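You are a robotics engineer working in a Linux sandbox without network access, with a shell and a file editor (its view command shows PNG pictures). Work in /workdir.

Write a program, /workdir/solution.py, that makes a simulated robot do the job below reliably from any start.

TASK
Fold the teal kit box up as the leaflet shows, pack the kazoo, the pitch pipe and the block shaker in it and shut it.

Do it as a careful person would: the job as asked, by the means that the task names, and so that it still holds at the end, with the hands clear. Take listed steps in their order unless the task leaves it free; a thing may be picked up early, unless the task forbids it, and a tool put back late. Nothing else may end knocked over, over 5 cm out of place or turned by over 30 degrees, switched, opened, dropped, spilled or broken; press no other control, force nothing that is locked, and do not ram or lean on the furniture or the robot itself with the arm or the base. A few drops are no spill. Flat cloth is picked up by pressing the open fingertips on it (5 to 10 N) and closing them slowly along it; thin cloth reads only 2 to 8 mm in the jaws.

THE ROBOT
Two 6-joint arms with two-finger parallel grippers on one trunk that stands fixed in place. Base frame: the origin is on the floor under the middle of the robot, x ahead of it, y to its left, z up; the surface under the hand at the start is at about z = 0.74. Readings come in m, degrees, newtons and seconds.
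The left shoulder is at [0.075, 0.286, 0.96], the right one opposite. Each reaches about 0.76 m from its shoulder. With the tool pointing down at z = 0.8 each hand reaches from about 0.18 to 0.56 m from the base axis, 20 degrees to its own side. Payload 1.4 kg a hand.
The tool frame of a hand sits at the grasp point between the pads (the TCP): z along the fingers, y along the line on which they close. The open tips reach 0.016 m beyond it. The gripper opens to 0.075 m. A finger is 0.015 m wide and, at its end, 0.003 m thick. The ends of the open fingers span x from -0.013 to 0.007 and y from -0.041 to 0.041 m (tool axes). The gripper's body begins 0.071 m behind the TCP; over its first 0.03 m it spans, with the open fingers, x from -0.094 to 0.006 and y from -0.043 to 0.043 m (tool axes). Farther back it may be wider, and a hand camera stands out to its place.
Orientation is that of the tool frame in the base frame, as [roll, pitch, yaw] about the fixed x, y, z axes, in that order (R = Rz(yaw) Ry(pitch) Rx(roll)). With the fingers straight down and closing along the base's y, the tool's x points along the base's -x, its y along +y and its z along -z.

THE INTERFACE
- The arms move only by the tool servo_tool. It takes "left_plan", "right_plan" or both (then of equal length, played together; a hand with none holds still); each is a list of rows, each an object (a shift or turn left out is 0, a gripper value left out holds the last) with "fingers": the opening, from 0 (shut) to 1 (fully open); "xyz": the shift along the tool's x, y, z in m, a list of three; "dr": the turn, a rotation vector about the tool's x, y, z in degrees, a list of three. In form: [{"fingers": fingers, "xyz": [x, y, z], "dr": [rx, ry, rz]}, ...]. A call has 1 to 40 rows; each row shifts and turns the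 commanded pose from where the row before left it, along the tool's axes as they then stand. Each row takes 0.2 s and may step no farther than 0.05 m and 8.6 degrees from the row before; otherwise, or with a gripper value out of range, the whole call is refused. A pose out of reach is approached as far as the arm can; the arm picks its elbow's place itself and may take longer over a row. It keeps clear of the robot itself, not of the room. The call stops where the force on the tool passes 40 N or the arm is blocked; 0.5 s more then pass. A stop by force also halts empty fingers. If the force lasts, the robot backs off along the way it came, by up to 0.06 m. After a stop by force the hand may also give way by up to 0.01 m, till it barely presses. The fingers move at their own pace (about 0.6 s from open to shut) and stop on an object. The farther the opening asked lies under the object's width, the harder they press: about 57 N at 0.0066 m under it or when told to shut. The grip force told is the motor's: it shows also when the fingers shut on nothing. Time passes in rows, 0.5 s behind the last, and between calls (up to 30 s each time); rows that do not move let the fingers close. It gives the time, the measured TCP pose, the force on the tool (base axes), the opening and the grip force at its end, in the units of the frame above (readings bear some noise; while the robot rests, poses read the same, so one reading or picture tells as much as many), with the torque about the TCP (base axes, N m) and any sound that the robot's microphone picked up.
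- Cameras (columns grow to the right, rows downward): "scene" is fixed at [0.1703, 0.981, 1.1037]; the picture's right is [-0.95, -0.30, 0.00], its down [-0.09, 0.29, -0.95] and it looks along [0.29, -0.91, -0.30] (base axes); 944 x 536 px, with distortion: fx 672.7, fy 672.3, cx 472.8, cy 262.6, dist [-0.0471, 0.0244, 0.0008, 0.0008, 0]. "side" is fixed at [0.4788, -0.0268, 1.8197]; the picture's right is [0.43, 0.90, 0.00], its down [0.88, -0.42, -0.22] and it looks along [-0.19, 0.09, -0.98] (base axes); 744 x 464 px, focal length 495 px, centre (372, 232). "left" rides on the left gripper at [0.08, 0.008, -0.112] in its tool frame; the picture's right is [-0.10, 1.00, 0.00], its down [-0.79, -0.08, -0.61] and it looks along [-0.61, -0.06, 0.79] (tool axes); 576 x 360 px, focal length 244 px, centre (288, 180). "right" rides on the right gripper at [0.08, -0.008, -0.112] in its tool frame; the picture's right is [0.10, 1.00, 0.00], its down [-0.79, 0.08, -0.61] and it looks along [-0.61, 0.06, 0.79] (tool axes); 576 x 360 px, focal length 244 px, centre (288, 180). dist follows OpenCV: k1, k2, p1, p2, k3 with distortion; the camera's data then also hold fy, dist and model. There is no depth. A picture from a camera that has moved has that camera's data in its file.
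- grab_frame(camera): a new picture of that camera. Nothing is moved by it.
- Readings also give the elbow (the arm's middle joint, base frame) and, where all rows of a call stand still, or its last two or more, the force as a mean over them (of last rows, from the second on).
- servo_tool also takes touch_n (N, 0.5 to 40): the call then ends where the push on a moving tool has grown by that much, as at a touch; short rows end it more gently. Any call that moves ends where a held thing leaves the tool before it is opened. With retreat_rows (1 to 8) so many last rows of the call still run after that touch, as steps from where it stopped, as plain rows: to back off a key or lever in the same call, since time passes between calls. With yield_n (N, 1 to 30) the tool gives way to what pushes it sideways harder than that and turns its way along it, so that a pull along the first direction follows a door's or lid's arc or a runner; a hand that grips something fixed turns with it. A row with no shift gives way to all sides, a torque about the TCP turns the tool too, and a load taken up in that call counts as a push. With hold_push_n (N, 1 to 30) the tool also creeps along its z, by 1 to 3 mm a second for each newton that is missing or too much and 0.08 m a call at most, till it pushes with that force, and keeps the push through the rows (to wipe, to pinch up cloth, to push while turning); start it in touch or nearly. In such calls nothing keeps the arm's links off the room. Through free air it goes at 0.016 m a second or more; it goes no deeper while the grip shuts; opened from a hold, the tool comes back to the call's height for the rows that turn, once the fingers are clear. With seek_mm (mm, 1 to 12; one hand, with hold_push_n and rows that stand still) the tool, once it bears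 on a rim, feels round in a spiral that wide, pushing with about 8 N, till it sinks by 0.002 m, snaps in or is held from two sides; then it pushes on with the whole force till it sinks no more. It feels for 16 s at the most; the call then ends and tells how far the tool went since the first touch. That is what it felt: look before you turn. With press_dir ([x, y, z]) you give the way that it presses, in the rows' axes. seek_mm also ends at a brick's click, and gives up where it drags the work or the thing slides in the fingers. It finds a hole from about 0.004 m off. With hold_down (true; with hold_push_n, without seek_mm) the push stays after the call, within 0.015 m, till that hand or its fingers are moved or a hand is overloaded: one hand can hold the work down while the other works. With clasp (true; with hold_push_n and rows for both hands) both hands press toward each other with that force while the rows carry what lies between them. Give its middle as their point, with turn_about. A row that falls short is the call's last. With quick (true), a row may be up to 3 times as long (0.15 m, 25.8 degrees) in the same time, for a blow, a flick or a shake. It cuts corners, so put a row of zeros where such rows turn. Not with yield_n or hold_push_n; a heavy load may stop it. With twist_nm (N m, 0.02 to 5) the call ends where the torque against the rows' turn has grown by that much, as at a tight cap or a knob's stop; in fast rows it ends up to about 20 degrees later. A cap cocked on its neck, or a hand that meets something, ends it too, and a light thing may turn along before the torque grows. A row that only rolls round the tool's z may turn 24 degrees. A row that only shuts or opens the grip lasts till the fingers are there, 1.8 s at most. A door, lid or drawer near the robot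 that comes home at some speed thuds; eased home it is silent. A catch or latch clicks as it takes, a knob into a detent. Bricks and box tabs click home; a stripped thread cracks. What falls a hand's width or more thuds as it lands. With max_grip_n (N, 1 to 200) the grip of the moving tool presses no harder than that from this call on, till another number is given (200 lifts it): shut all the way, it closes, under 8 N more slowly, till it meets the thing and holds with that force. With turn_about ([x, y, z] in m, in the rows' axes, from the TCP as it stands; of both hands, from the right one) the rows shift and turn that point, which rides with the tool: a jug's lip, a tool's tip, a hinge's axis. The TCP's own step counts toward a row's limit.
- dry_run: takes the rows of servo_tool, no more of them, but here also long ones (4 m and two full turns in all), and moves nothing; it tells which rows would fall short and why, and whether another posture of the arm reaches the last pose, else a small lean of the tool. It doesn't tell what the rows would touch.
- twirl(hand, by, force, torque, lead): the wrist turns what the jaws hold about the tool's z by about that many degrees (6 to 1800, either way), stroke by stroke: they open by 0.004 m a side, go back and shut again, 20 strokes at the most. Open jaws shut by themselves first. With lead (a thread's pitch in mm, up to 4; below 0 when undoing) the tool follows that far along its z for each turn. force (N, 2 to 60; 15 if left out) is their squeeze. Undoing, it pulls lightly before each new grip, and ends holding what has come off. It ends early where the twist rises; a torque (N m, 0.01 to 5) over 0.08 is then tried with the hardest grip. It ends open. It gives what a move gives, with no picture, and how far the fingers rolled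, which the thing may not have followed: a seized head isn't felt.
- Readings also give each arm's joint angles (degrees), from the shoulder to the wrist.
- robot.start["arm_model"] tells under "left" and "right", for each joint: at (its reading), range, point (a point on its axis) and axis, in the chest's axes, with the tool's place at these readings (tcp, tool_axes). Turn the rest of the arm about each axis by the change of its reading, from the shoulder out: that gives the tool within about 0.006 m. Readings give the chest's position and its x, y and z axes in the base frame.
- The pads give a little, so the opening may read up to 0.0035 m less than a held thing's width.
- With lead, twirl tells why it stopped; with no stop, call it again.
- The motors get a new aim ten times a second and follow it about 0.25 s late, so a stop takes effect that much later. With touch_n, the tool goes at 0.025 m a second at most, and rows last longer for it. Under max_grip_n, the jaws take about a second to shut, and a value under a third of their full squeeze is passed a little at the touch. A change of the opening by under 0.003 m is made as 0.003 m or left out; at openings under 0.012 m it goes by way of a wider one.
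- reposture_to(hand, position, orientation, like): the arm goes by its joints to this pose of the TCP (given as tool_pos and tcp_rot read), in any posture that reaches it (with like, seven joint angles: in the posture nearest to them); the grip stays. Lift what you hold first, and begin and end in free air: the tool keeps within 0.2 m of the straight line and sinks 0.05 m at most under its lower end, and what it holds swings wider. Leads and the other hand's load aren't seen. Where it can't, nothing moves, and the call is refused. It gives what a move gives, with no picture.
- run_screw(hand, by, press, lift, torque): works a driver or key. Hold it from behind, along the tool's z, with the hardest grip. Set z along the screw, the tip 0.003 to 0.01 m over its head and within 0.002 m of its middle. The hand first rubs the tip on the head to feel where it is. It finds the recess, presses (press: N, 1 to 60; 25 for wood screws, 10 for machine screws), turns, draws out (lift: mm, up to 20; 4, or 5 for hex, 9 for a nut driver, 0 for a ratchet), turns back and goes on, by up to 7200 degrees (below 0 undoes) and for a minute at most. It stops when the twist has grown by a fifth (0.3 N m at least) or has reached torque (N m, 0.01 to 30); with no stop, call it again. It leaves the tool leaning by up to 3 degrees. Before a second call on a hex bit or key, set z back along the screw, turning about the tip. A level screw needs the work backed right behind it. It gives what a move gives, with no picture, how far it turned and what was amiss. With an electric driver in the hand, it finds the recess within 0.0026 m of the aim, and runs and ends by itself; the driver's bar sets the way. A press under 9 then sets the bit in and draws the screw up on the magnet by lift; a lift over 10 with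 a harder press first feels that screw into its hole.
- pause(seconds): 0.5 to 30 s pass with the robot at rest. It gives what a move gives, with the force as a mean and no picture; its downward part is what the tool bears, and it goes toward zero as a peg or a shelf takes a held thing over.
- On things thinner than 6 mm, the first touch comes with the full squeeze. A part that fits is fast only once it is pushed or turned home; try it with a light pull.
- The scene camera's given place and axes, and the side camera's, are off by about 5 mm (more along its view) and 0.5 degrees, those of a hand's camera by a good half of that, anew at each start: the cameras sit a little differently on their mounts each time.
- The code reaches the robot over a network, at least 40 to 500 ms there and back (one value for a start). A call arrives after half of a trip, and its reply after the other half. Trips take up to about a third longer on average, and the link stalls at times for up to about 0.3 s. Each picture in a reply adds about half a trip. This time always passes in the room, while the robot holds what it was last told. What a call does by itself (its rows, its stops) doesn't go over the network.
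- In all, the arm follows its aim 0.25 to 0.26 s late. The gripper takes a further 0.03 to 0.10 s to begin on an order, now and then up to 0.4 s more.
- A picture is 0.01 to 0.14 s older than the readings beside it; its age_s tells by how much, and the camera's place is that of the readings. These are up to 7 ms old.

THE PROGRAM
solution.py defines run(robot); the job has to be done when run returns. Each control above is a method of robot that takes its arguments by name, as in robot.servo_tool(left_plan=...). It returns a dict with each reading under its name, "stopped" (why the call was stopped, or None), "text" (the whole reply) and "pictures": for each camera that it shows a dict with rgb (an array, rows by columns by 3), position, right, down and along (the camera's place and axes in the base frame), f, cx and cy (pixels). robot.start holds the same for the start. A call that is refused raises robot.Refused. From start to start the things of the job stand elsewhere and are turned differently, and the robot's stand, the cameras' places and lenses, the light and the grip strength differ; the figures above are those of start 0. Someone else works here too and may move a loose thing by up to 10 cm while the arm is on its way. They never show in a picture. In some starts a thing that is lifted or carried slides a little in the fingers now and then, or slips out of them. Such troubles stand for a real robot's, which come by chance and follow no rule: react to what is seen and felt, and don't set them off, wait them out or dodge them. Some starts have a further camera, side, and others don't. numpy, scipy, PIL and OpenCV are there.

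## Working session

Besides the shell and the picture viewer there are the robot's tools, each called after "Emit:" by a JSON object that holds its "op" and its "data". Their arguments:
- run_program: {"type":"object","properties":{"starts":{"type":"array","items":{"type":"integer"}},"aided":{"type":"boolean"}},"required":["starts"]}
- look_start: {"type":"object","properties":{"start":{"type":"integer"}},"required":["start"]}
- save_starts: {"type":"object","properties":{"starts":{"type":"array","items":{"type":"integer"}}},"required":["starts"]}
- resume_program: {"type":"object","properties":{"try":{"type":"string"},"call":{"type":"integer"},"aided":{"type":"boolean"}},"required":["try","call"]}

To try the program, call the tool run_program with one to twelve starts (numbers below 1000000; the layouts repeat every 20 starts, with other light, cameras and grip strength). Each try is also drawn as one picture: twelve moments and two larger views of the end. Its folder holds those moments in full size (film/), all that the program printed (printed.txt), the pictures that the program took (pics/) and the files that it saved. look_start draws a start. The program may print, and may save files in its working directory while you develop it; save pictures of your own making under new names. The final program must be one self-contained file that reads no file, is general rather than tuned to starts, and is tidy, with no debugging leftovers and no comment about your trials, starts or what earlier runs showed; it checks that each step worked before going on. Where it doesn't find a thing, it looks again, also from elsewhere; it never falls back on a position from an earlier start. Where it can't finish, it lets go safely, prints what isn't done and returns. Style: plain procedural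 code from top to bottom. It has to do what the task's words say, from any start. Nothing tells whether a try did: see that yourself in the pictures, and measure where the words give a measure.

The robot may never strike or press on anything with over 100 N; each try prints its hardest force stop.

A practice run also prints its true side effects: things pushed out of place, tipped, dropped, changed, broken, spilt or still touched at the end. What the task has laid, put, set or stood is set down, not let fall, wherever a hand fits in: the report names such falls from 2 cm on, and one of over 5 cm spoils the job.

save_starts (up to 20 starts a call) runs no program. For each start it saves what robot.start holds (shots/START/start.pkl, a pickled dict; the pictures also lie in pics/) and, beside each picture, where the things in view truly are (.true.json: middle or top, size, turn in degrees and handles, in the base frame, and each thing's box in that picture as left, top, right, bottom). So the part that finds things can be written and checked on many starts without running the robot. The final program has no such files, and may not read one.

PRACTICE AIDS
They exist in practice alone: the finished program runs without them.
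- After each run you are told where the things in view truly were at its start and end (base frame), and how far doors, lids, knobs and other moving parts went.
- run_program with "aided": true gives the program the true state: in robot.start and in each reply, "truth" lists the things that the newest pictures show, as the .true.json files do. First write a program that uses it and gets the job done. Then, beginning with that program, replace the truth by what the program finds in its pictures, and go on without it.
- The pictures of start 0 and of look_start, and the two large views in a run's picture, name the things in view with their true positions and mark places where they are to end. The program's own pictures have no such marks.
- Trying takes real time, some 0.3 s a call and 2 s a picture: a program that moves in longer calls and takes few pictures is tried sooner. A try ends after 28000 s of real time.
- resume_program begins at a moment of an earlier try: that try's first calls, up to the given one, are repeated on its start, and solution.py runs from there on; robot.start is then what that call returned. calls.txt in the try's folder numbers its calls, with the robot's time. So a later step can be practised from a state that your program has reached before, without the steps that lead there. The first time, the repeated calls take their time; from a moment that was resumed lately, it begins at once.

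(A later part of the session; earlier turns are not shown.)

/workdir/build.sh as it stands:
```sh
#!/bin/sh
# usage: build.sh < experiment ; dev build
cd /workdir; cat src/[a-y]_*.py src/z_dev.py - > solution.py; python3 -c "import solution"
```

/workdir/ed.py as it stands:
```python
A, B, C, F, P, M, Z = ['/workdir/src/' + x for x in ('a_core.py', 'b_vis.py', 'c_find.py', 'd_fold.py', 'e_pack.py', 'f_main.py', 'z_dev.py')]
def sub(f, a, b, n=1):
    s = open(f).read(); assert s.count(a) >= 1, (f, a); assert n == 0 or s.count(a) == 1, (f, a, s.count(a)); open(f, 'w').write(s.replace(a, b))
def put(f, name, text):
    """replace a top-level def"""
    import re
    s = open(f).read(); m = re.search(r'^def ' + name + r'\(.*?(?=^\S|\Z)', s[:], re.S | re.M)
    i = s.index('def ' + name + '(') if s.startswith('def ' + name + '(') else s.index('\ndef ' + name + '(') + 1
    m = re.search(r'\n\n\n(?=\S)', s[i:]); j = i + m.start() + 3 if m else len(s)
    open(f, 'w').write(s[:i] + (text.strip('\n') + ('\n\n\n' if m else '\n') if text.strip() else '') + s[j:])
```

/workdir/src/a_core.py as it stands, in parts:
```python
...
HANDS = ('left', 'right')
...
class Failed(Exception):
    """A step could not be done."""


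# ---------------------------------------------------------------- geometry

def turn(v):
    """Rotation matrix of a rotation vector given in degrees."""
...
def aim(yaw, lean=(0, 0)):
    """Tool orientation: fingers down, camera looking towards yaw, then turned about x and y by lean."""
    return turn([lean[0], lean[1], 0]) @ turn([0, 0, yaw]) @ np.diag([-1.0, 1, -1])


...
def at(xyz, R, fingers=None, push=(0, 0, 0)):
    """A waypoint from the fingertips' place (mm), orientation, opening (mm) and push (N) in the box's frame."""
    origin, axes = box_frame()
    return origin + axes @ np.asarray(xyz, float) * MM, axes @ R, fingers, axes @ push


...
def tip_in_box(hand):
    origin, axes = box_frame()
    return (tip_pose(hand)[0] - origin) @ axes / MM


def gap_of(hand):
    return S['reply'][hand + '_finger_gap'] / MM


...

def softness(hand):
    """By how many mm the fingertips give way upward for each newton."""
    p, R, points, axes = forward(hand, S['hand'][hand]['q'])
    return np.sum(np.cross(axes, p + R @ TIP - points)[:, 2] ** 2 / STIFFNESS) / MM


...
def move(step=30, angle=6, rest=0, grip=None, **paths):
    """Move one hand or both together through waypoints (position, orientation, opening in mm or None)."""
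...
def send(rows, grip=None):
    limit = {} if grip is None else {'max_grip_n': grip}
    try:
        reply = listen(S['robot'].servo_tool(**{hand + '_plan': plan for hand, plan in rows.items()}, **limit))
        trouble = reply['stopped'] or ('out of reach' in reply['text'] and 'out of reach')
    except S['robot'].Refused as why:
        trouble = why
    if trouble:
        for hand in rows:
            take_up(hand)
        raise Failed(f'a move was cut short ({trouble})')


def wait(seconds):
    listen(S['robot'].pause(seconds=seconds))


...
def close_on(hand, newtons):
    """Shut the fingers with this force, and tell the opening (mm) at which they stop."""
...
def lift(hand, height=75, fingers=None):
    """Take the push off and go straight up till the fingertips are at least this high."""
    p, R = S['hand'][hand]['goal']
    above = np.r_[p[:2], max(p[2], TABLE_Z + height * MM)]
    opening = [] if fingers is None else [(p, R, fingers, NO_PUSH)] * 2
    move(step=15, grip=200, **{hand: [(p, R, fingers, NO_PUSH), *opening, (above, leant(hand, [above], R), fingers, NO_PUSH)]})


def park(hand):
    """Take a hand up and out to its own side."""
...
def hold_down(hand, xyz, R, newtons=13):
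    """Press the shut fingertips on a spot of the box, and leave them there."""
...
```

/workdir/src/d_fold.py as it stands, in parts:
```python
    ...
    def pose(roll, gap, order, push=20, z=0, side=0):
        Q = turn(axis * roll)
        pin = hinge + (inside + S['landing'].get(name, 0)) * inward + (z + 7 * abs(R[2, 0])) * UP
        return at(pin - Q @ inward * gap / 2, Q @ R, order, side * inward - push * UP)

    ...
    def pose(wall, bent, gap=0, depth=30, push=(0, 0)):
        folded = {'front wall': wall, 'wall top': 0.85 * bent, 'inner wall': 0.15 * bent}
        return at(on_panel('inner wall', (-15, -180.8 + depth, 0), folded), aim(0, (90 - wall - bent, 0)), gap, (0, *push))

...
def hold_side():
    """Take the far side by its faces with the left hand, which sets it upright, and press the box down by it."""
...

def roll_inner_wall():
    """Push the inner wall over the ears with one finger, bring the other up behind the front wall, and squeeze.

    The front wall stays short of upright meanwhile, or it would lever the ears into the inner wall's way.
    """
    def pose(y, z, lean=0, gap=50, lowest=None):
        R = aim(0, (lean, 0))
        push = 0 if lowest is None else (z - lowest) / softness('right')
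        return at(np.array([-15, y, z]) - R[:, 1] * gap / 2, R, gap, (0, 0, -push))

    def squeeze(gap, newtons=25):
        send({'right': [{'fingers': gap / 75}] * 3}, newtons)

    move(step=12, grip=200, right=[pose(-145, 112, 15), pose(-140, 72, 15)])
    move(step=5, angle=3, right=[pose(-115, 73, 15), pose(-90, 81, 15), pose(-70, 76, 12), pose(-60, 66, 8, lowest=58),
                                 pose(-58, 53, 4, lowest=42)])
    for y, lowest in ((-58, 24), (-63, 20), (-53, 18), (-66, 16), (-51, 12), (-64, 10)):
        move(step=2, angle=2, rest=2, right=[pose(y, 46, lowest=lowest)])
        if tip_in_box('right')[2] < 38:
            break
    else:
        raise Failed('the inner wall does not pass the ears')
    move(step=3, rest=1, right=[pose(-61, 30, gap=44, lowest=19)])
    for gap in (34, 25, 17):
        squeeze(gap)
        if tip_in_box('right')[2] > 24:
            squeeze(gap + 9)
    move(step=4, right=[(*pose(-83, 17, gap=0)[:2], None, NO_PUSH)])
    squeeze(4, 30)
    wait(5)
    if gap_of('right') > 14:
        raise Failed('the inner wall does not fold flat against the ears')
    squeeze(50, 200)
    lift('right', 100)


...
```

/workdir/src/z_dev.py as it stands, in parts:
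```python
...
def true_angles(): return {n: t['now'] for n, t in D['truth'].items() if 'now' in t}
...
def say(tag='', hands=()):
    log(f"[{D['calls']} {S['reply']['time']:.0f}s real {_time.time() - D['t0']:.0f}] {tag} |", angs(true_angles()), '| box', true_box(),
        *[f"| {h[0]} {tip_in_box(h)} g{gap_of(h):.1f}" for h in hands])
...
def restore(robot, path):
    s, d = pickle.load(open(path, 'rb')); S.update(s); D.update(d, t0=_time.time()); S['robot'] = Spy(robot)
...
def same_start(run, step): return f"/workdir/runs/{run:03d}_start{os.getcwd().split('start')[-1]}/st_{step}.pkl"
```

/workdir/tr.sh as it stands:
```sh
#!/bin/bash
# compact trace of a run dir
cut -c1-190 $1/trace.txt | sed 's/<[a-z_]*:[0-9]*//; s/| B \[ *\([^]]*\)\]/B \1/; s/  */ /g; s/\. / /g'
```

Emit:
{"op": "resume_program", "data": {"try": "058_start6", "call": 267, "aided": true}}

```text
start 6: the program ran to its end; ended at 806 s after 16 calls; force stops 0; side effects: wb box inner is still touched; wb box right side is still touched; picture: runs/063_start6/film.png
truly, at the start (base frame, m): teal kit box middle [0.482, 0.163, 0.741], turned 24.0 degrees; kazoo middle [0.415, -0.081, 0.753], turned -4.0 degrees; teal kit box inside top [0.482, 0.164, 0.743], turned 24.0 degrees; pitch pipe middle [0.545, -0.192, 0.749], turned -105.0 degrees; block shaker middle [0.706, -0.077, 0.755], turned 180.0 degrees; teal kit box left side middle [0.387, 0.12, 0.741], turned to 0.0 degrees (shut 90.0, open 0.0); teal kit box left back ear middle [0.343, 0.219, 0.741], turned to 0.0 degrees (shut 90.0, open 0.0); teal kit box left front ear middle [0.433, 0.018, 0.741], turned to -0.0 degrees (shut 90.0, open 0.0); teal kit box back wall middle [0.437, 0.262, 0.741], turned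 to -0.0 degrees (shut 90.0, open 0.0); teal kit box front wall middle [0.527, 0.063, 0.741], turned to -0.0 degrees (shut 90.0, open 0.0); teal kit box left lid wing middle [0.307, 0.321, 0.741], turned to 0.0 degrees (shut 90.0, open 0.0); teal kit box wall top middle [0.538, 0.04, 0.741], turned to -0.0 degrees (shut 90.0, open 0.0); teal kit box inner wall middle [0.548, 0.016, 0.741], turned to 0.0 degrees (shut 90.0, open 0.0); teal kit box lid middle [0.394, 0.357, 0.741], turned to 0.0 degrees (shut 90.0, open 0.0); teal kit box right side middle [0.577, 0.206, 0.741], turned to 0.0 degrees (shut 90.0, open 0.0); teal kit box right back ear middle [0.532, 0.305, 0.741], turned to 0.0 degrees (shut 90.0, open 0.0)
truly, at the end (base frame, m): teal kit box middle [0.41, 0.125, 0.741], turned -15.0 degrees; kazoo middle [0.429, -0.259, 0.753], turned 13.0 degrees; teal kit box inside top [0.41, 0.126, 0.743], turned -15.0 degrees; pitch pipe middle [0.545, -0.192, 0.749], turned -105.0 degrees; block shaker middle [0.706, -0.077, 0.755], turned 180.0 degrees; teal kit box wall top middle [0.385, 0.036, 0.786], turned to 89.3 degrees (shut 90.0, open 0.0); teal kit box inner wall middle [0.392, 0.06, 0.784], turned to 20.8 degrees (shut 90.0, open 0.0); teal kit box front wall middle [0.386, 0.037, 0.764], turned to 78.9 degrees (shut 90.0, open 0.0); teal kit box right back ear middle [0.49, 0.198, 0.764], turned to 69.7 degrees (shut 90.0, open 0.0); teal kit box right side middle [0.488, 0.103, 0.764], turned to 89.9 degrees (shut 90.0, open 0.0); teal kit box left front ear middle [0.337, 0.06, 0.764], turned to 93.6 degrees (shut 90.0, open 0.0); teal kit box right front ear middle [0.439, 0.03, 0.764], turned to 88.9 degrees (shut 90.0, open 0.0); teal kit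 box back wall middle [0.438, 0.23, 0.741], turned to 0.0 degrees (shut 90.0, open 0.0); teal kit box left side middle [0.331, 0.146, 0.764], turned to 90.8 degrees (shut 90.0, open 0.0); teal kit box left back ear middle [0.378, 0.222, 0.764], turned to 84.0 degrees (shut 90.0, open 0.0); teal kit box right lid wing middle [0.558, 0.308, 0.742], turned to 0.0 degrees (shut 90.0, open 0.0)
truly, parts that move: teal kit box left side turns from 90 (shut) to 0 (open) degrees: 0 at the start, 0 to 91 on the way, 90.8 at the end; teal kit box left back ear turns from 90 (shut) to 0 (open) degrees: 0 at the start, 0 to 84 on the way, 84 at the end; teal kit box left front ear turns from 90 (shut) to 0 (open) degrees: -0 at the start, -0 to 100.3 on the way, 93.6 at the end; teal kit box back wall turns from 90 (shut) to 0 (open) degrees: -0 at the start, -0 to -0 on the way, 0 at the end; teal kit box front wall turns from 90 (shut) to 0 (open) degrees: -0 at the start, -0 to 78.9 on the way, 78.9 at the end; teal kit box left lid wing turns from 90 (shut) to 0 (open) degrees: 0 at the start, 0 to 0 on the way, 0 at the end; teal kit box wall top turns from 90 (shut) to 0 (open) degrees: -0 at the start, -0 to 92.8 on the way, 89.3 at the end; teal kit box inner wall turns from 90 (shut) to 0 (open) degrees: 0 at the start, 0 to 20.8 on the way, 20.8 at the end
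```

Emit:
{"op": "resume_program", "data": {"try": "058_start13", "call": 233, "aided": true}}

```text
start 13: the program ran to its end; ended at 860 s after 52 calls; force stops 0; side effects: none; picture: runs/064_start13/film.png
truly, at the start (base frame, m): teal kit box middle [0.365, 0.103, 0.741], turned -3.0 degrees; kazoo middle [0.323, -0.196, 0.753], turned 91.0 degrees; teal kit box inside top [0.365, 0.104, 0.743], turned -3.0 degrees; pitch pipe middle [0.555, -0.205, 0.749], turned 166.0 degrees; block shaker middle [0.412, -0.341, 0.755], turned -123.0 degrees; teal kit box left side middle [0.261, 0.108, 0.741], turned to 0.0 degrees (shut 90.0, open 0.0); teal kit box front wall middle [0.359, -0.007, 0.741], turned to -0.0 degrees (shut 90.0, open 0.0); teal kit box left front ear middle [0.255, -0.003, 0.741], turned to -0.0 degrees (shut 90.0, open 0.0); teal kit box wall top middle [0.357, -0.032, 0.741], turned to -0.0 degrees (shut 90.0, open 0.0); teal kit box inner wall middle [0.356, -0.058, 0.741], turned to 0.0 degrees (shut 90.0, open 0.0); teal kit box back wall middle [0.371, 0.212, 0.741], turned to -0.0 degrees (shut 90.0, open 0.0); teal kit box right side middle [0.469, 0.097, 0.741], turned to 0.0 degrees (shut 90.0, open 0.0); teal kit box left back ear middle [0.267, 0.217, 0.741], turned to 0.0 degrees (shut 90.0, open 0.0); teal kit box right front ear middle [0.462, -0.015, 0.741], turned to -0.0 degrees (shut 90.0, open 0.0); teal kit box right back ear middle [0.475, 0.205, 0.741], turned to 0.0 degrees (shut 90.0, open 0.0); leaflet middle [0.61, 0.089, 0.873], turned -91.0 degrees
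truly, at the end (base frame, m): teal kit box middle [0.394, 0.129, 0.742], turned -15.0 degrees; kazoo middle [0.323, -0.196, 0.753], turned 91.0 degrees; teal kit box inside top [0.395, 0.13, 0.743], turned -15.0 degrees; pitch pipe middle [0.555, -0.205, 0.749], turned 166.0 degrees; block shaker middle [0.412, -0.341, 0.755], turned -123.0 degrees; teal kit box right front ear middle [0.431, 0.031, 0.771], turned to 86.1 degrees (shut 90.0, open 0.0); teal kit box inner wall middle [0.37, 0.036, 0.795], turned to 69.2 degrees (shut 90.0, open 0.0); teal kit box wall top middle [0.365, 0.018, 0.781], turned to 29.1 degrees (shut 90.0, open 0.0); teal kit box front wall middle [0.368, 0.031, 0.759], turned to 52.4 degrees (shut 90.0, open 0.0); teal kit box right side middle [0.479, 0.106, 0.763], turned to 74.0 degrees (shut 90.0, open 0.0); teal kit box left front ear middle [0.317, 0.06, 0.769], turned to 83.3 degrees (shut 90.0, open 0.0); teal kit box left side middle [0.312, 0.15, 0.764], turned to 80.2 degrees (shut 90.0, open 0.0); teal kit box right back ear middle [0.479, 0.2, 0.77], turned to 73.4 degrees (shut 90.0, open 0.0); leaflet middle [0.633, 0.08, 0.873], turned -97.0 degrees; teal kit box left back ear middle [0.357, 0.226, 0.768], turned to 86.9 degrees (shut 90.0, open 0.0); teal kit box back wall middle [0.422, 0.234, 0.742], turned to -0.0 degrees (shut 90.0, open 0.0)
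truly, parts that move: teal kit box left side turns from 90 (shut) to 0 (open) degrees: 0 at the start, 0 to 89.7 on the way, 80.2 at the end; teal kit box front wall turns from 90 (shut) to 0 (open) degrees: -0 at the start, -0 to 90.7 on the way, 52.4 at the end; teal kit box left front ear turns from 90 (shut) to 0 (open) degrees: -0 at the start, -0 to 103.2 on the way, 83.3 at the end; teal kit box wall top turns from 90 (shut) to 0 (open) degrees: -0 at the start, -0 to 56 on the way, 29.1 at the end; teal kit box inner wall turns from 90 (shut) to 0 (open) degrees: 0 at the start, 0 to 125.8 on the way, 69.2 at the end; teal kit box back wall turns from 90 (shut) to 0 (open) degrees: -0 at the start, -0 to -0 on the way, -0 at the end; teal kit box right side turns from 90 (shut) to 0 (open) degrees: 0 at the start, 0 to 92.3 on the way, 74 at the end; teal kit box left back ear turns from 90 (shut) to 0 (open) degrees: 0 at the start, 0 to 87 on the way, 86.9 at the end
```

```bash
cd /workdir; for d in $(ls runs | tail -2); do echo "## $d"; cat runs/$d/log.txt | cut -c1-200; ./tr.sh runs/$d | tail -n +8; done
```

```text
## 063_start6
soft 3.5810750485789016
ERR Failed('the inner wall does not pass the ears') ['exp:STEPS[0][1]()', "w:step(); say(f'== {i} {step.__name__}'); dump(str(i))", 'lock_front_wall:roll_inner_wall()', "roll_inner_wall:raise Failed('
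[282 806s real 45] end | nS91 nBE84 nFE94 FW79 WT89 IW21 fS90 fBE70 fFE89 | box [410. 125. -15.]
275 788s roll_inner_wall:1085 | B 410 125 -15 | r[ -15 -161.9 66.7] g50.1/0 F[-1 -1 2.] 
276 793s roll_inner_wall:1086 | nS84 nFE100 FW78 WT81 IW12 fFE89 B 410 125 -15 | r[-14.5 -82 49.3] g50.1/0 F[-2 -5 2.] 
277 795s roll_inner_wall:1089 | nS91 WT93 IW14 B 410 125 -15 | r[-14.7 -81.4 40.7] g50.1/0 F[-3 -6 3.] 
278 796s roll_inner_wall:1089 | B 410 125 -15 | r[-12.1 -82.8 40.9] g50.1/1 F[2 5 4.] 
279 798s roll_inner_wall:1089 | nFE99 WT92 IW16 B 410 125 -15 | r[-14.6 -81.1 40 ] g50.1/0 F[-2 -5 5.] 
280 801s roll_inner_wall:1089 | nFE97 WT91 IW17 B 410 125 -15 | r[-12.3 -83.4 39.9] g50.1/1 F[1 6 5.] 
281 804s roll_inner_wall:1089 | nFE95 WT90 IW20 B 410 125 -15 | r[-14.9 -80.7 38.4] g50.1/0 F[-3 -5 8.] 
282 806s roll_inner_wall:1089 | nFE94 FW79 B 410 125 -15 | r[-12.2 -82.8 38.5] g50.1/1 F[2 4 6.] 
## 064_start13
soft 3.7099794661963523
ERR Failed("the inner wall's tabs do not click into their slots") ['exp:STEPS[0][1]()', "w:step(); say(f'== {i} {step.__name__}'); dump(str(i))", 'lock_front_wall:raise Failed("the inner wall\'s tabs 
[284 860s real 140] end | nS80 FW52 nFE83 WT29 IW69 fS74 nBE87 fFE86 fBE73 | box [394. 129. -15.]
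241 756s roll_inner_wall:1085 | B 403 138 -14 | r[ -16.4 -164.7 65.7] g50.2/0 F[ 0 -0 1.] 
242 761s roll_inner_wall:1086 | nS76 FW87 nFE98 WT18 IW70 fFE89 B 403 138 -14 | r[-15.8 -83.5 52.8] g50.2/0 F[-4 -6 4.] 
243 763s roll_inner_wall:1089 | nS79 FW91 nFE103 IW76 B 403 138 -14 | r[-16.2 -80 48.5] g50.6/0 F[-2 -5 5.] 
244 765s roll_inner_wall:1089 | IW77 B 403 138 -14 | r[-14.2 -81.2 47.8] g50.6/0 F[2 5 5.] 
245 767s roll_inner_wall:1089 | nS81 WT19 IW79 B 403 138 -14 | r[-16.2 -79.7 46.1] g50.2/0 F[-2 -5 6.] 
246 770s roll_inner_wall:1089 | nS82 IW82 B 403 138 -14 | r[-13.3 -82.2 44.7] g50.6/1 F[2 5 6.] 
247 773s roll_inner_wall:1089 | nS83 nFE92 WT24 IW104 B 403 138 -14 | r[-17 -81.7 29.7] g50.2/0 F[-3 -5 4.] 
248 775s roll_inner_wall:1094 | FW89 nFE89 IW107 B 403 138 -14 | r[-13.6 -80.8 29.2] g44.5/1 F[2 4 2.] 
249 777s squeeze:1083 | WT22 IW109 fS90 B 403 138 -14 | r[-13.6 -78 29.4] g33.6/1 F[-1 -0 1.] 
250 779s squeeze:1083 | WT21 IW106 B 403 138 -14 | r[-13.6 -78.5 29.5] g42.9/0 F[-1 0 1.] 
251 781s squeeze:1083 | nS84 FW90 WT22 IW116 B 403 138 -14 | r[-13.4 -79.2 29.2] g25.3/7 F[-1 0 1.] 
252 783s squeeze:1083 | FW88 WT21 IW110 B 403 138 -14 | r[-13.6 -79.3 30.9] g34.2/1 F[-2 -1 2.] 
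253 786s squeeze:1083 | nS86 FW90 WT26 IW124 B 403 138 -14 | r[-13.1 -82 30.8] g17.6/8 F[0 1 0.] 
254 788s squeeze:1083 | FW88 WT21 IW115 B 403 138 -14 | r[-15 -79.2 31.6] g26.6/0 F[0 1 1.] 
255 790s roll_inner_wall:1099 | FW89 IW119 B 403 138 -14 | r[-12.7 -78 25.9] g26.2/1 F[1 1 3.] 
256 792s squeeze:1083 | nS87 FW91 WT40 IW126 B 403 138 -14 | r[-13.3 -83.8 25.7] g12.5/24 F[-0 -3 3.] 
257 798s roll_inner_wall:1101 | nS88 WT56 IW122 B 403 138 -14 
258 800s squeeze:1083 | FW86 WT38 IW99 B 403 138 -14 | r[-12.3 -82.1 21.8] g50.6/0 F[-3 -3 2.] 
259 802s lift:343 | nS80 FW52 nFE83 WT29 IW69 fFE88 B 403 138 -14 | r[-14.6 -86.2 99.1] g50.6/0 F[-1 -0 -0.] 
260 805s lift:343 | fS74 fFE86 B 402 138 -14 | l[81.4 40.4 77.4] g30.4/0 F[-2 -1 -1.] 
261 812s travel:227 | B 402 138 -14 | l[-175.4 252.9 249.5] g0.0/38 F[5 4 2.] 
262 816s travel:227 | B 402 138 -14 | r[ -4.9 -82.4 121.5] g0.0/41 F[1 4 1.] 
263 818s hold_down:364 | FW49 WT30 IW77 B 402 138 -14 | r[ -5 -80.4 60 ] g0.0/41 F[-0 -1 1.] 
264 819s settle:284 | B 402 138 -14 | r[ -5 -80.3 59.7] g0.0/41 F[1 3 4.] 
265 821s settle:284 | fFE87 B 402 138 -14 | r[ -4.9 -79.9 59.5] g0.0/40 F[2 3 5.] 
266 823s settle:284 | FW50 fFE88 B 402 138 -14 | r[ -4.5 -79.8 58.9] g0.0/41 F[ 0 -1 4.] 
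267 826s hold_down:366 | nS89 FW68 nFE94 WT34 IW86 fS92 fFE116 B 402 138 -14 | r[ -5 -64.2 42.5] g0.0/41 F[-2 -1 17.] 
268 828s lock_front_wall:1151 | B 402 138 -14 
269 830s lift:343 | nS80 FW52 nFE83 WT29 IW69 fS74 fFE86 B 398 136 -15 | r[ -8.7 -81.4 82.9] g0.0/41 F[ 1 3 -1.] 
270 832s travel:227 | B 398 136 -15 | r[-43.4 -83.2 116.2] g0.0/40 F[-2 -5 -1.] 
271 834s hold_down:364 | WT30 IW77 fFE91 B 398 136 -15 | r[-45.1 -77.8 60 ] g0.0/41 F[2 6 6.] 
272 835s settle:284 | FW53 B 398 136 -15 | r[-44.8 -77.8 59.5] g0.0/40 F[-0 -0 4.] 
273 837s settle:284 | B 398 136 -15 | r[-44.9 -78.1 59.3] g0.0/41 F[-0 -1 4.] 
274 838s settle:284 | fFE92 B 398 136 -15 | r[-44.8 -77.9 59 ] g0.0/41 F[1 3 6.] 
275 842s hold_down:366 | nS90 FW66 nFE94 WT34 IW87 fS92 fFE115 B 398 136 -15 | r[-44.3 -65.7 42.1] g0.0/40 F[ 1 1 20.] 
276 843s lock_front_wall:1151 | B 398 136 -15 
277 846s lift:343 | nS80 FW52 nFE83 WT29 IW69 fS74 fFE86 B 393 130 -15 | r[-49.8 -85.7 76.8] g0.0/41 F[-0 -1 -2.] 
278 847s travel:227 | B 393 130 -15 | r[ 43.5 -86.7 105.5] g0.0/41 F[-5 -8 -1.] 
279 849s hold_down:364 | FW61 nFE88 WT30 IW78 fS76 fFE103 B 393 130 -15 | r[ 42.6 -78.2 56.5] g0.0/41 F[1 6 6.] 
280 851s settle:284 | B 393 130 -15 | r[ 43.1 -78.9 57.5] g0.0/41 F[0 3 3.] 
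281 853s settle:284 | FW59 nFE86 fFE101 B 394 129 -15 | r[ 44.3 -80.2 56.9] g0.0/40 F[-4 -2 2.] 
282 856s hold_down:366 | nS89 FW68 nFE94 WT33 IW87 fS92 fFE115 B 394 129 -15 | r[ 43.4 -72.5 40.9] g0.0/41 F[-3 1 20.] 
283 857s lock_front_wall:1151 | B 394 129 -15 
284 860s lift:343 | nS80 FW52 nFE83 WT29 IW69 fS74 fFE86 B 394 129 -15 | r[ 46.5 -87.6 79.7] g0.0/41 F[-1 -3 -2.] 
```

```bash
cd /workdir && cat > /tmp/e1.py <<'EOF'
exec(open('/workdir/ed.py').read())
s = open(F).read()
a = s.index("    move(step=5, angle=3, right=[pose(-115, 73, 15)"); b = s.index("    squeeze(4, 30)")
s = s[:a] + '''    move(step=5, angle=3, right=[pose(-115, 73, 15), pose(-90, 81, 15), pose(-72, 76, 12), pose(-66, 65, 8, lowest=57),
                                 pose(-65, 53, 4, lowest=40)])
    for y, lowest in ((-66, 12), (-70, 4), (-62, 0), (-72, -6)):
        move(step=2, angle=2, rest=2, right=[pose(y, 46, lowest=(46 + lowest) / 2), pose(y, 46, lowest=lowest)])
        squeeze(40)
        squeeze(31)
        if tip_in_box('right')[2] < 36:
            break
    else:
        raise Failed('the inner wall does not pass the ears')
    squeeze(22)
    move(step=3, right=[(*pose(-83, 22, gap=0, lowest=4)[:2], None, pose(-83, 22, gap=0, lowest=4)[3])])
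    squeeze(15)
''' + s[b:]
open(F, 'w').write(s)
EOF
python3 /tmp/e1.py; cat > exp063.py <<'EOF'
def exp(robot):
    restore(robot, same_start(58, 5))
    lift('left'); hold_side(); roll_inner_wall(); say('rolled', HANDS)
    if true_angles()['front wall'] > 80:
        lift('left', 80, 30); park('left'); hold_down('right', (-5, -81, 46), aim(80), 15); wait(0.5); lift('right', 90); say('pressed')
EOF
./build.sh < exp063.py
```

```text
(no output)
```

Emit:
{"op": "resume_program", "data": {"try": "058_start6", "call": 267, "aided": true}}

```text
start 6: the program ran to its end; ended at 814 s after 22 calls; force stops 0; side effects: wb box roll is still touched; wb box inner is still touched; wb box right side is still touched; picture: runs/065_start6/film.png
truly, at the start (base frame, m): teal kit box middle [0.482, 0.163, 0.741], turned 24.0 degrees; kazoo middle [0.415, -0.081, 0.753], turned -4.0 degrees; teal kit box inside top [0.482, 0.164, 0.743], turned 24.0 degrees; pitch pipe middle [0.545, -0.192, 0.749], turned -105.0 degrees; block shaker middle [0.706, -0.077, 0.755], turned 180.0 degrees; teal kit box left side middle [0.387, 0.12, 0.741], turned to 0.0 degrees (shut 90.0, open 0.0); teal kit box left back ear middle [0.343, 0.219, 0.741], turned to 0.0 degrees (shut 90.0, open 0.0); teal kit box left front ear middle [0.433, 0.018, 0.741], turned to -0.0 degrees (shut 90.0, open 0.0); teal kit box back wall middle [0.437, 0.262, 0.741], turned to -0.0 degrees (shut 90.0, open 0.0); teal kit box front wall middle [0.527, 0.063, 0.741], turned to -0.0 degrees (shut 90.0, open 0.0); teal kit box left lid wing middle [0.307, 0.321, 0.741], turned to 0.0 degrees (shut 90.0, open 0.0); teal kit box wall top middle [0.538, 0.04, 0.741], turned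 to -0.0 degrees (shut 90.0, open 0.0); teal kit box inner wall middle [0.548, 0.016, 0.741], turned to 0.0 degrees (shut 90.0, open 0.0); teal kit box lid middle [0.394, 0.357, 0.741], turned to 0.0 degrees (shut 90.0, open 0.0); teal kit box right side middle [0.577, 0.206, 0.741], turned to 0.0 degrees (shut 90.0, open 0.0); teal kit box right back ear middle [0.532, 0.305, 0.741], turned to 0.0 degrees (shut 90.0, open 0.0)
truly, at the end (base frame, m): teal kit box middle [0.409, 0.124, 0.741], turned -15.0 degrees; kazoo middle [0.429, -0.259, 0.753], turned 13.0 degrees; teal kit box inside top [0.409, 0.126, 0.743], turned -15.0 degrees; pitch pipe middle [0.545, -0.192, 0.749], turned -105.0 degrees; block shaker middle [0.706, -0.077, 0.755], turned 180.0 degrees; teal kit box wall top middle [0.384, 0.032, 0.786], turned to 91.7 degrees (shut 90.0, open 0.0); teal kit box inner wall middle [0.391, 0.056, 0.785], turned to 16.8 degrees (shut 90.0, open 0.0); teal kit box front wall middle [0.385, 0.034, 0.763], turned to 74.5 degrees (shut 90.0, open 0.0); teal kit box right back ear middle [0.489, 0.198, 0.764], turned to 69.6 degrees (shut 90.0, open 0.0); teal kit box right side middle [0.488, 0.103, 0.764], turned to 90.0 degrees (shut 90.0, open 0.0); teal kit box left front ear middle [0.336, 0.057, 0.764], turned to 88.7 degrees (shut 90.0, open 0.0); teal kit box right front ear middle [0.438, 0.029, 0.764], turned to 88.7 degrees (shut 90.0, open 0.0); teal kit box back wall middle [0.437, 0.229, 0.742], turned to 0.0 degrees (shut 90.0, open 0.0); teal kit box left side middle [0.33, 0.145, 0.764], turned to 90.1 degrees (shut 90.0, open 0.0); teal kit box left back ear middle [0.377, 0.221, 0.764], turned to 84.0 degrees (shut 90.0, open 0.0); teal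 kit box right lid wing middle [0.556, 0.308, 0.742], turned to 0.0 degrees (shut 90.0, open 0.0)
truly, parts that move: teal kit box left side turns from 90 (shut) to 0 (open) degrees: 0 at the start, 0 to 90.5 on the way, 90.1 at the end; teal kit box left back ear turns from 90 (shut) to 0 (open) degrees: 0 at the start, 0 to 84 on the way, 84 at the end; teal kit box left front ear turns from 90 (shut) to 0 (open) degrees: -0 at the start, -0 to 98.6 on the way, 88.7 at the end; teal kit box back wall turns from 90 (shut) to 0 (open) degrees: -0 at the start, -0 to -0 on the way, 0 at the end; teal kit box front wall turns from 90 (shut) to 0 (open) degrees: -0 at the start, -0 to 75.1 on the way, 74.5 at the end; teal kit box left lid wing turns from 90 (shut) to 0 (open) degrees: 0 at the start, 0 to 0 on the way, 0 at the end; teal kit box wall top turns from 90 (shut) to 0 (open) degrees: -0 at the start, -0 to 92.9 on the way, 91.7 at the end; teal kit box inner wall turns from 90 (shut) to 0 (open) degrees: 0 at the start, 0 to 18.6 on the way, 16.8 at the end
```

Emit:
{"op": "resume_program", "data": {"try": "058_start13", "call": 233, "aided": true}}

```text
start 13: the program ran to its end; ended at 776 s after 18 calls; force stops 0; side effects: wb box front is still touched; wb box inner is still touched; wb box right side is still touched; picture: runs/066_start13/film.png
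truly, at the start (base frame, m): teal kit box middle [0.365, 0.103, 0.741], turned -3.0 degrees; kazoo middle [0.323, -0.196, 0.753], turned 91.0 degrees; teal kit box inside top [0.365, 0.104, 0.743], turned -3.0 degrees; pitch pipe middle [0.555, -0.205, 0.749], turned 166.0 degrees; block shaker middle [0.412, -0.341, 0.755], turned -123.0 degrees; teal kit box left side middle [0.261, 0.108, 0.741], turned to 0.0 degrees (shut 90.0, open 0.0); teal kit box front wall middle [0.359, -0.007, 0.741], turned to -0.0 degrees (shut 90.0, open 0.0); teal kit box left front ear middle [0.255, -0.003, 0.741], turned to -0.0 degrees (shut 90.0, open 0.0); teal kit box wall top middle [0.357, -0.032, 0.741], turned to -0.0 degrees (shut 90.0, open 0.0); teal kit box inner wall middle [0.356, -0.058, 0.741], turned to 0.0 degrees (shut 90.0, open 0.0); teal kit box back wall middle [0.371, 0.212, 0.741], turned to -0.0 degrees (shut 90.0, open 0.0); teal kit box right side middle [0.469, 0.097, 0.741], turned to 0.0 degrees (shut 90.0, open 0.0); teal kit box left back ear middle [0.267, 0.217, 0.741], turned to 0.0 degrees (shut 90.0, open 0.0); teal kit box right front ear middle [0.462, -0.015, 0.741], turned to -0.0 degrees (shut 90.0, open 0.0); teal kit box right back ear middle [0.475, 0.205, 0.741], turned to 0.0 degrees (shut 90.0, open 0.0); leaflet middle [0.61, 0.089, 0.873], turned -91.0 degrees
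truly, at the end (base frame, m): teal kit box middle [0.403, 0.137, 0.741], turned -13.0 degrees; kazoo middle [0.323, -0.196, 0.753], turned 91.0 degrees; teal kit box inside top [0.403, 0.138, 0.743], turned -13.0 degrees; pitch pipe middle [0.555, -0.205, 0.749], turned 166.0 degrees; block shaker middle [0.412, -0.341, 0.755], turned -123.0 degrees; teal kit box wall top middle [0.383, 0.053, 0.79], turned to 23.0 degrees (shut 90.0, open 0.0); teal kit box inner wall middle [0.387, 0.068, 0.776], turned to 117.8 degrees (shut 90.0, open 0.0); teal kit box front wall middle [0.383, 0.052, 0.764], turned to 89.5 degrees (shut 90.0, open 0.0); teal kit box right back ear middle [0.479, 0.212, 0.764], turned to 73.4 degrees (shut 90.0, open 0.0); teal kit box left front ear middle [0.33, 0.068, 0.766], turned to 89.5 degrees (shut 90.0, open 0.0); teal kit box right side middle [0.482, 0.118, 0.764], turned to 90.1 degrees (shut 90.0, open 0.0); teal kit box right front ear middle [0.435, 0.043, 0.764], turned to 89.6 degrees (shut 90.0, open 0.0); teal kit box back wall middle [0.427, 0.243, 0.741], turned to 0.0 degrees (shut 90.0, open 0.0); teal kit box left side middle [0.321, 0.156, 0.764], turned to 85.1 degrees (shut 90.0, open 0.0); teal kit box left back ear middle [0.365, 0.232, 0.766], turned to 86.9 degrees (shut 90.0, open 0.0); leaflet middle [0.633, 0.08, 0.873], turned -97.0 degrees
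truly, parts that move: teal kit box left side turns from 90 (shut) to 0 (open) degrees: 0 at the start, 0 to 85.1 on the way, 85.1 at the end; teal kit box front wall turns from 90 (shut) to 0 (open) degrees: -0 at the start, -0 to 90.6 on the way, 89.5 at the end; teal kit box left front ear turns from 90 (shut) to 0 (open) degrees: -0 at the start, -0 to 107 on the way, 89.5 at the end; teal kit box wall top turns from 90 (shut) to 0 (open) degrees: -0 at the start, -0 to 23 on the way, 23 at the end; teal kit box inner wall turns from 90 (shut) to 0 (open) degrees: 0 at the start, 0 to 117.8 on the way, 117.8 at the end; teal kit box back wall turns from 90 (shut) to 0 (open) degrees: -0 at the start, -0 to -0 on the way, 0 at the end; teal kit box right side turns from 90 (shut) to 0 (open) degrees: 0 at the start, 0 to 90.2 on the way, 90.1 at the end; teal kit box left back ear turns from 90 (shut) to 0 (open) degrees: 0 at the start, 0 to 87 on the way, 86.9 at the end
```

```bash
cd /workdir; for d in $(ls runs | tail -2); do echo "## $d"; cat runs/$d/log.txt | cut -c1-140; ./tr.sh runs/$d | tail -n +9; done
```

```text
## 065_start6
ERR Failed('the inner wall does not pass the ears') ["exp:lift('left'); hold_side(); roll_inner_wall(); say('rolled', HANDS)", "roll_inner_w
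[288 814s real 57] end | nS90 nBE84 nFE89 FW74 WT92 IW17 fS90 fBE70 fFE89 | box [409. 124. -15.]
276 793s roll_inner_wall:1086 | nS84 nFE96 FW72 WT85 IW12 fFE88 B 409 125 -15 | r[-14.4 -87.7 49.7] g50.1/0 F[-3 -7 4.] 
277 795s roll_inner_wall:1089 | nS90 nFE99 FW73 WT93 IW15 fFE90 B 409 125 -15 | r[-14.6 -86.1 41.4] g50.1/0 F[-2 -3 6.] 
278 796s squeeze:1083 | B 409 125 -15 | r[-14.4 -82.7 41.4] g40.6/1 F[-1 -1 6.] 
279 798s squeeze:1083 | nFE96 B 409 125 -15 | r[-13.8 -84.5 41.9] g31.4/2 F[0 1 9.] 
280 800s roll_inner_wall:1089 | nFE98 FW75 WT91 IW17 B 409 125 -15 | r[-12.7 -92.8 41.2] g50.4/0 F[-2 0 8.] 
281 801s squeeze:1083 | nFE94 IW16 fFE89 B 409 125 -15 | r[-12.5 -89 41 ] g40.9/0 F[-1 -1 8.] 
282 803s squeeze:1083 | nFE92 B 409 124 -15 | r[-12.1 -86.5 41.2] g31.9/4 F[1 2 8.] 
283 805s roll_inner_wall:1089 | IW17 B 409 124 -15 | r[-14.5 -92.9 41.1] g49.8/0 F[-1 -1 11.] 
284 807s squeeze:1083 | B 409 124 -15 | r[-14.6 -88.6 40.6] g39.8/0 F[-1 -4 12.] 
285 808s squeeze:1083 | nFE90 B 409 124 -15 | r[-14.5 -84.8 40.4] g31.4/3 F[-1 -0 13.] 
286 811s roll_inner_wall:1089 | WT91 IW19 B 409 124 -15 | r[-11.9 -94.9 40.5] g49.6/1 F[ 1 3 11.] 
287 812s squeeze:1083 | nFE89 IW18 B 409 124 -15 | r[-12.3 -91.2 40.4] g40.0/1 F[-1 1 10.] 
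288 814s squeeze:1083 | WT92 IW17 B 409 124 -15 | r[-12.2 -88 40.6] g31.6/6 F[-0 3 9.] 
## 066_start13
   TEXT stopped in row 4 (right hand): the held thing left the tool; the commanded pose is now the measured one
ERR Failed('a move was cut short (stopped in row 4 (right hand): the held thing left the tool; the commanded pose is now the measured one)')
[250 776s real 50] end | nS85 FW90 nFE90 WT23 IW118 fS90 nBE87 fFE90 fBE73 | box [403. 137. -13.]
242 761s roll_inner_wall:1086 | FW81 nFE94 WT18 IW74 fFE89 B 403 139 -14 | r[-15.9 -88.8 53.2] g50.6/0 F[-4 -6 5.] 
243 763s roll_inner_wall:1089 | nS81 FW91 nFE107 IW78 fFE90 B 403 139 -14 | r[-15.4 -81.3 45.8] g50.6/0 F[1 1 6.] 
244 765s squeeze:1083 | nS82 FW89 nFE105 IW82 B 403 139 -14 | r[-15.6 -78.5 44.7] g40.0/0 F[-2 -1 7.] 
245 766s squeeze:1083 | nS83 FW86 nFE101 IW87 B 403 139 -14 | r[-15.4 -77.3 43.7] g32.6/2 F[-0 1 6.] 
246 768s roll_inner_wall:1089 | FW89 nFE89 WT21 IW106 B 403 139 -14 | r[-14.2 -87.5 31.4] g50.6/1 F[-2 0 3.] 
247 770s squeeze:1083 | IW107 B 403 138 -14 | r[-13.7 -84.6 31.1] g40.6/0 F[-1 2 3.] 
248 772s squeeze:1083 | nS84 IW109 B 403 137 -13 | r[-12.9 -82.4 31 ] g31.7/1 F[-1 2 3.] 
249 774s squeeze:1083 | nS84 WT22 IW116 B 403 137 -13 | r[-12.6 -82.9 30.9] g22.7/8 F[1 4 4.] 
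250 776s roll_inner_wall:1097 | WT23 IW118 B 403 137 -13 | r[-13.5 -80.5 31.7] g21.8/3 F[-1 -0 1.] stopped in row 4 (right hand): the held thing left the tool; the commanded pose 
```

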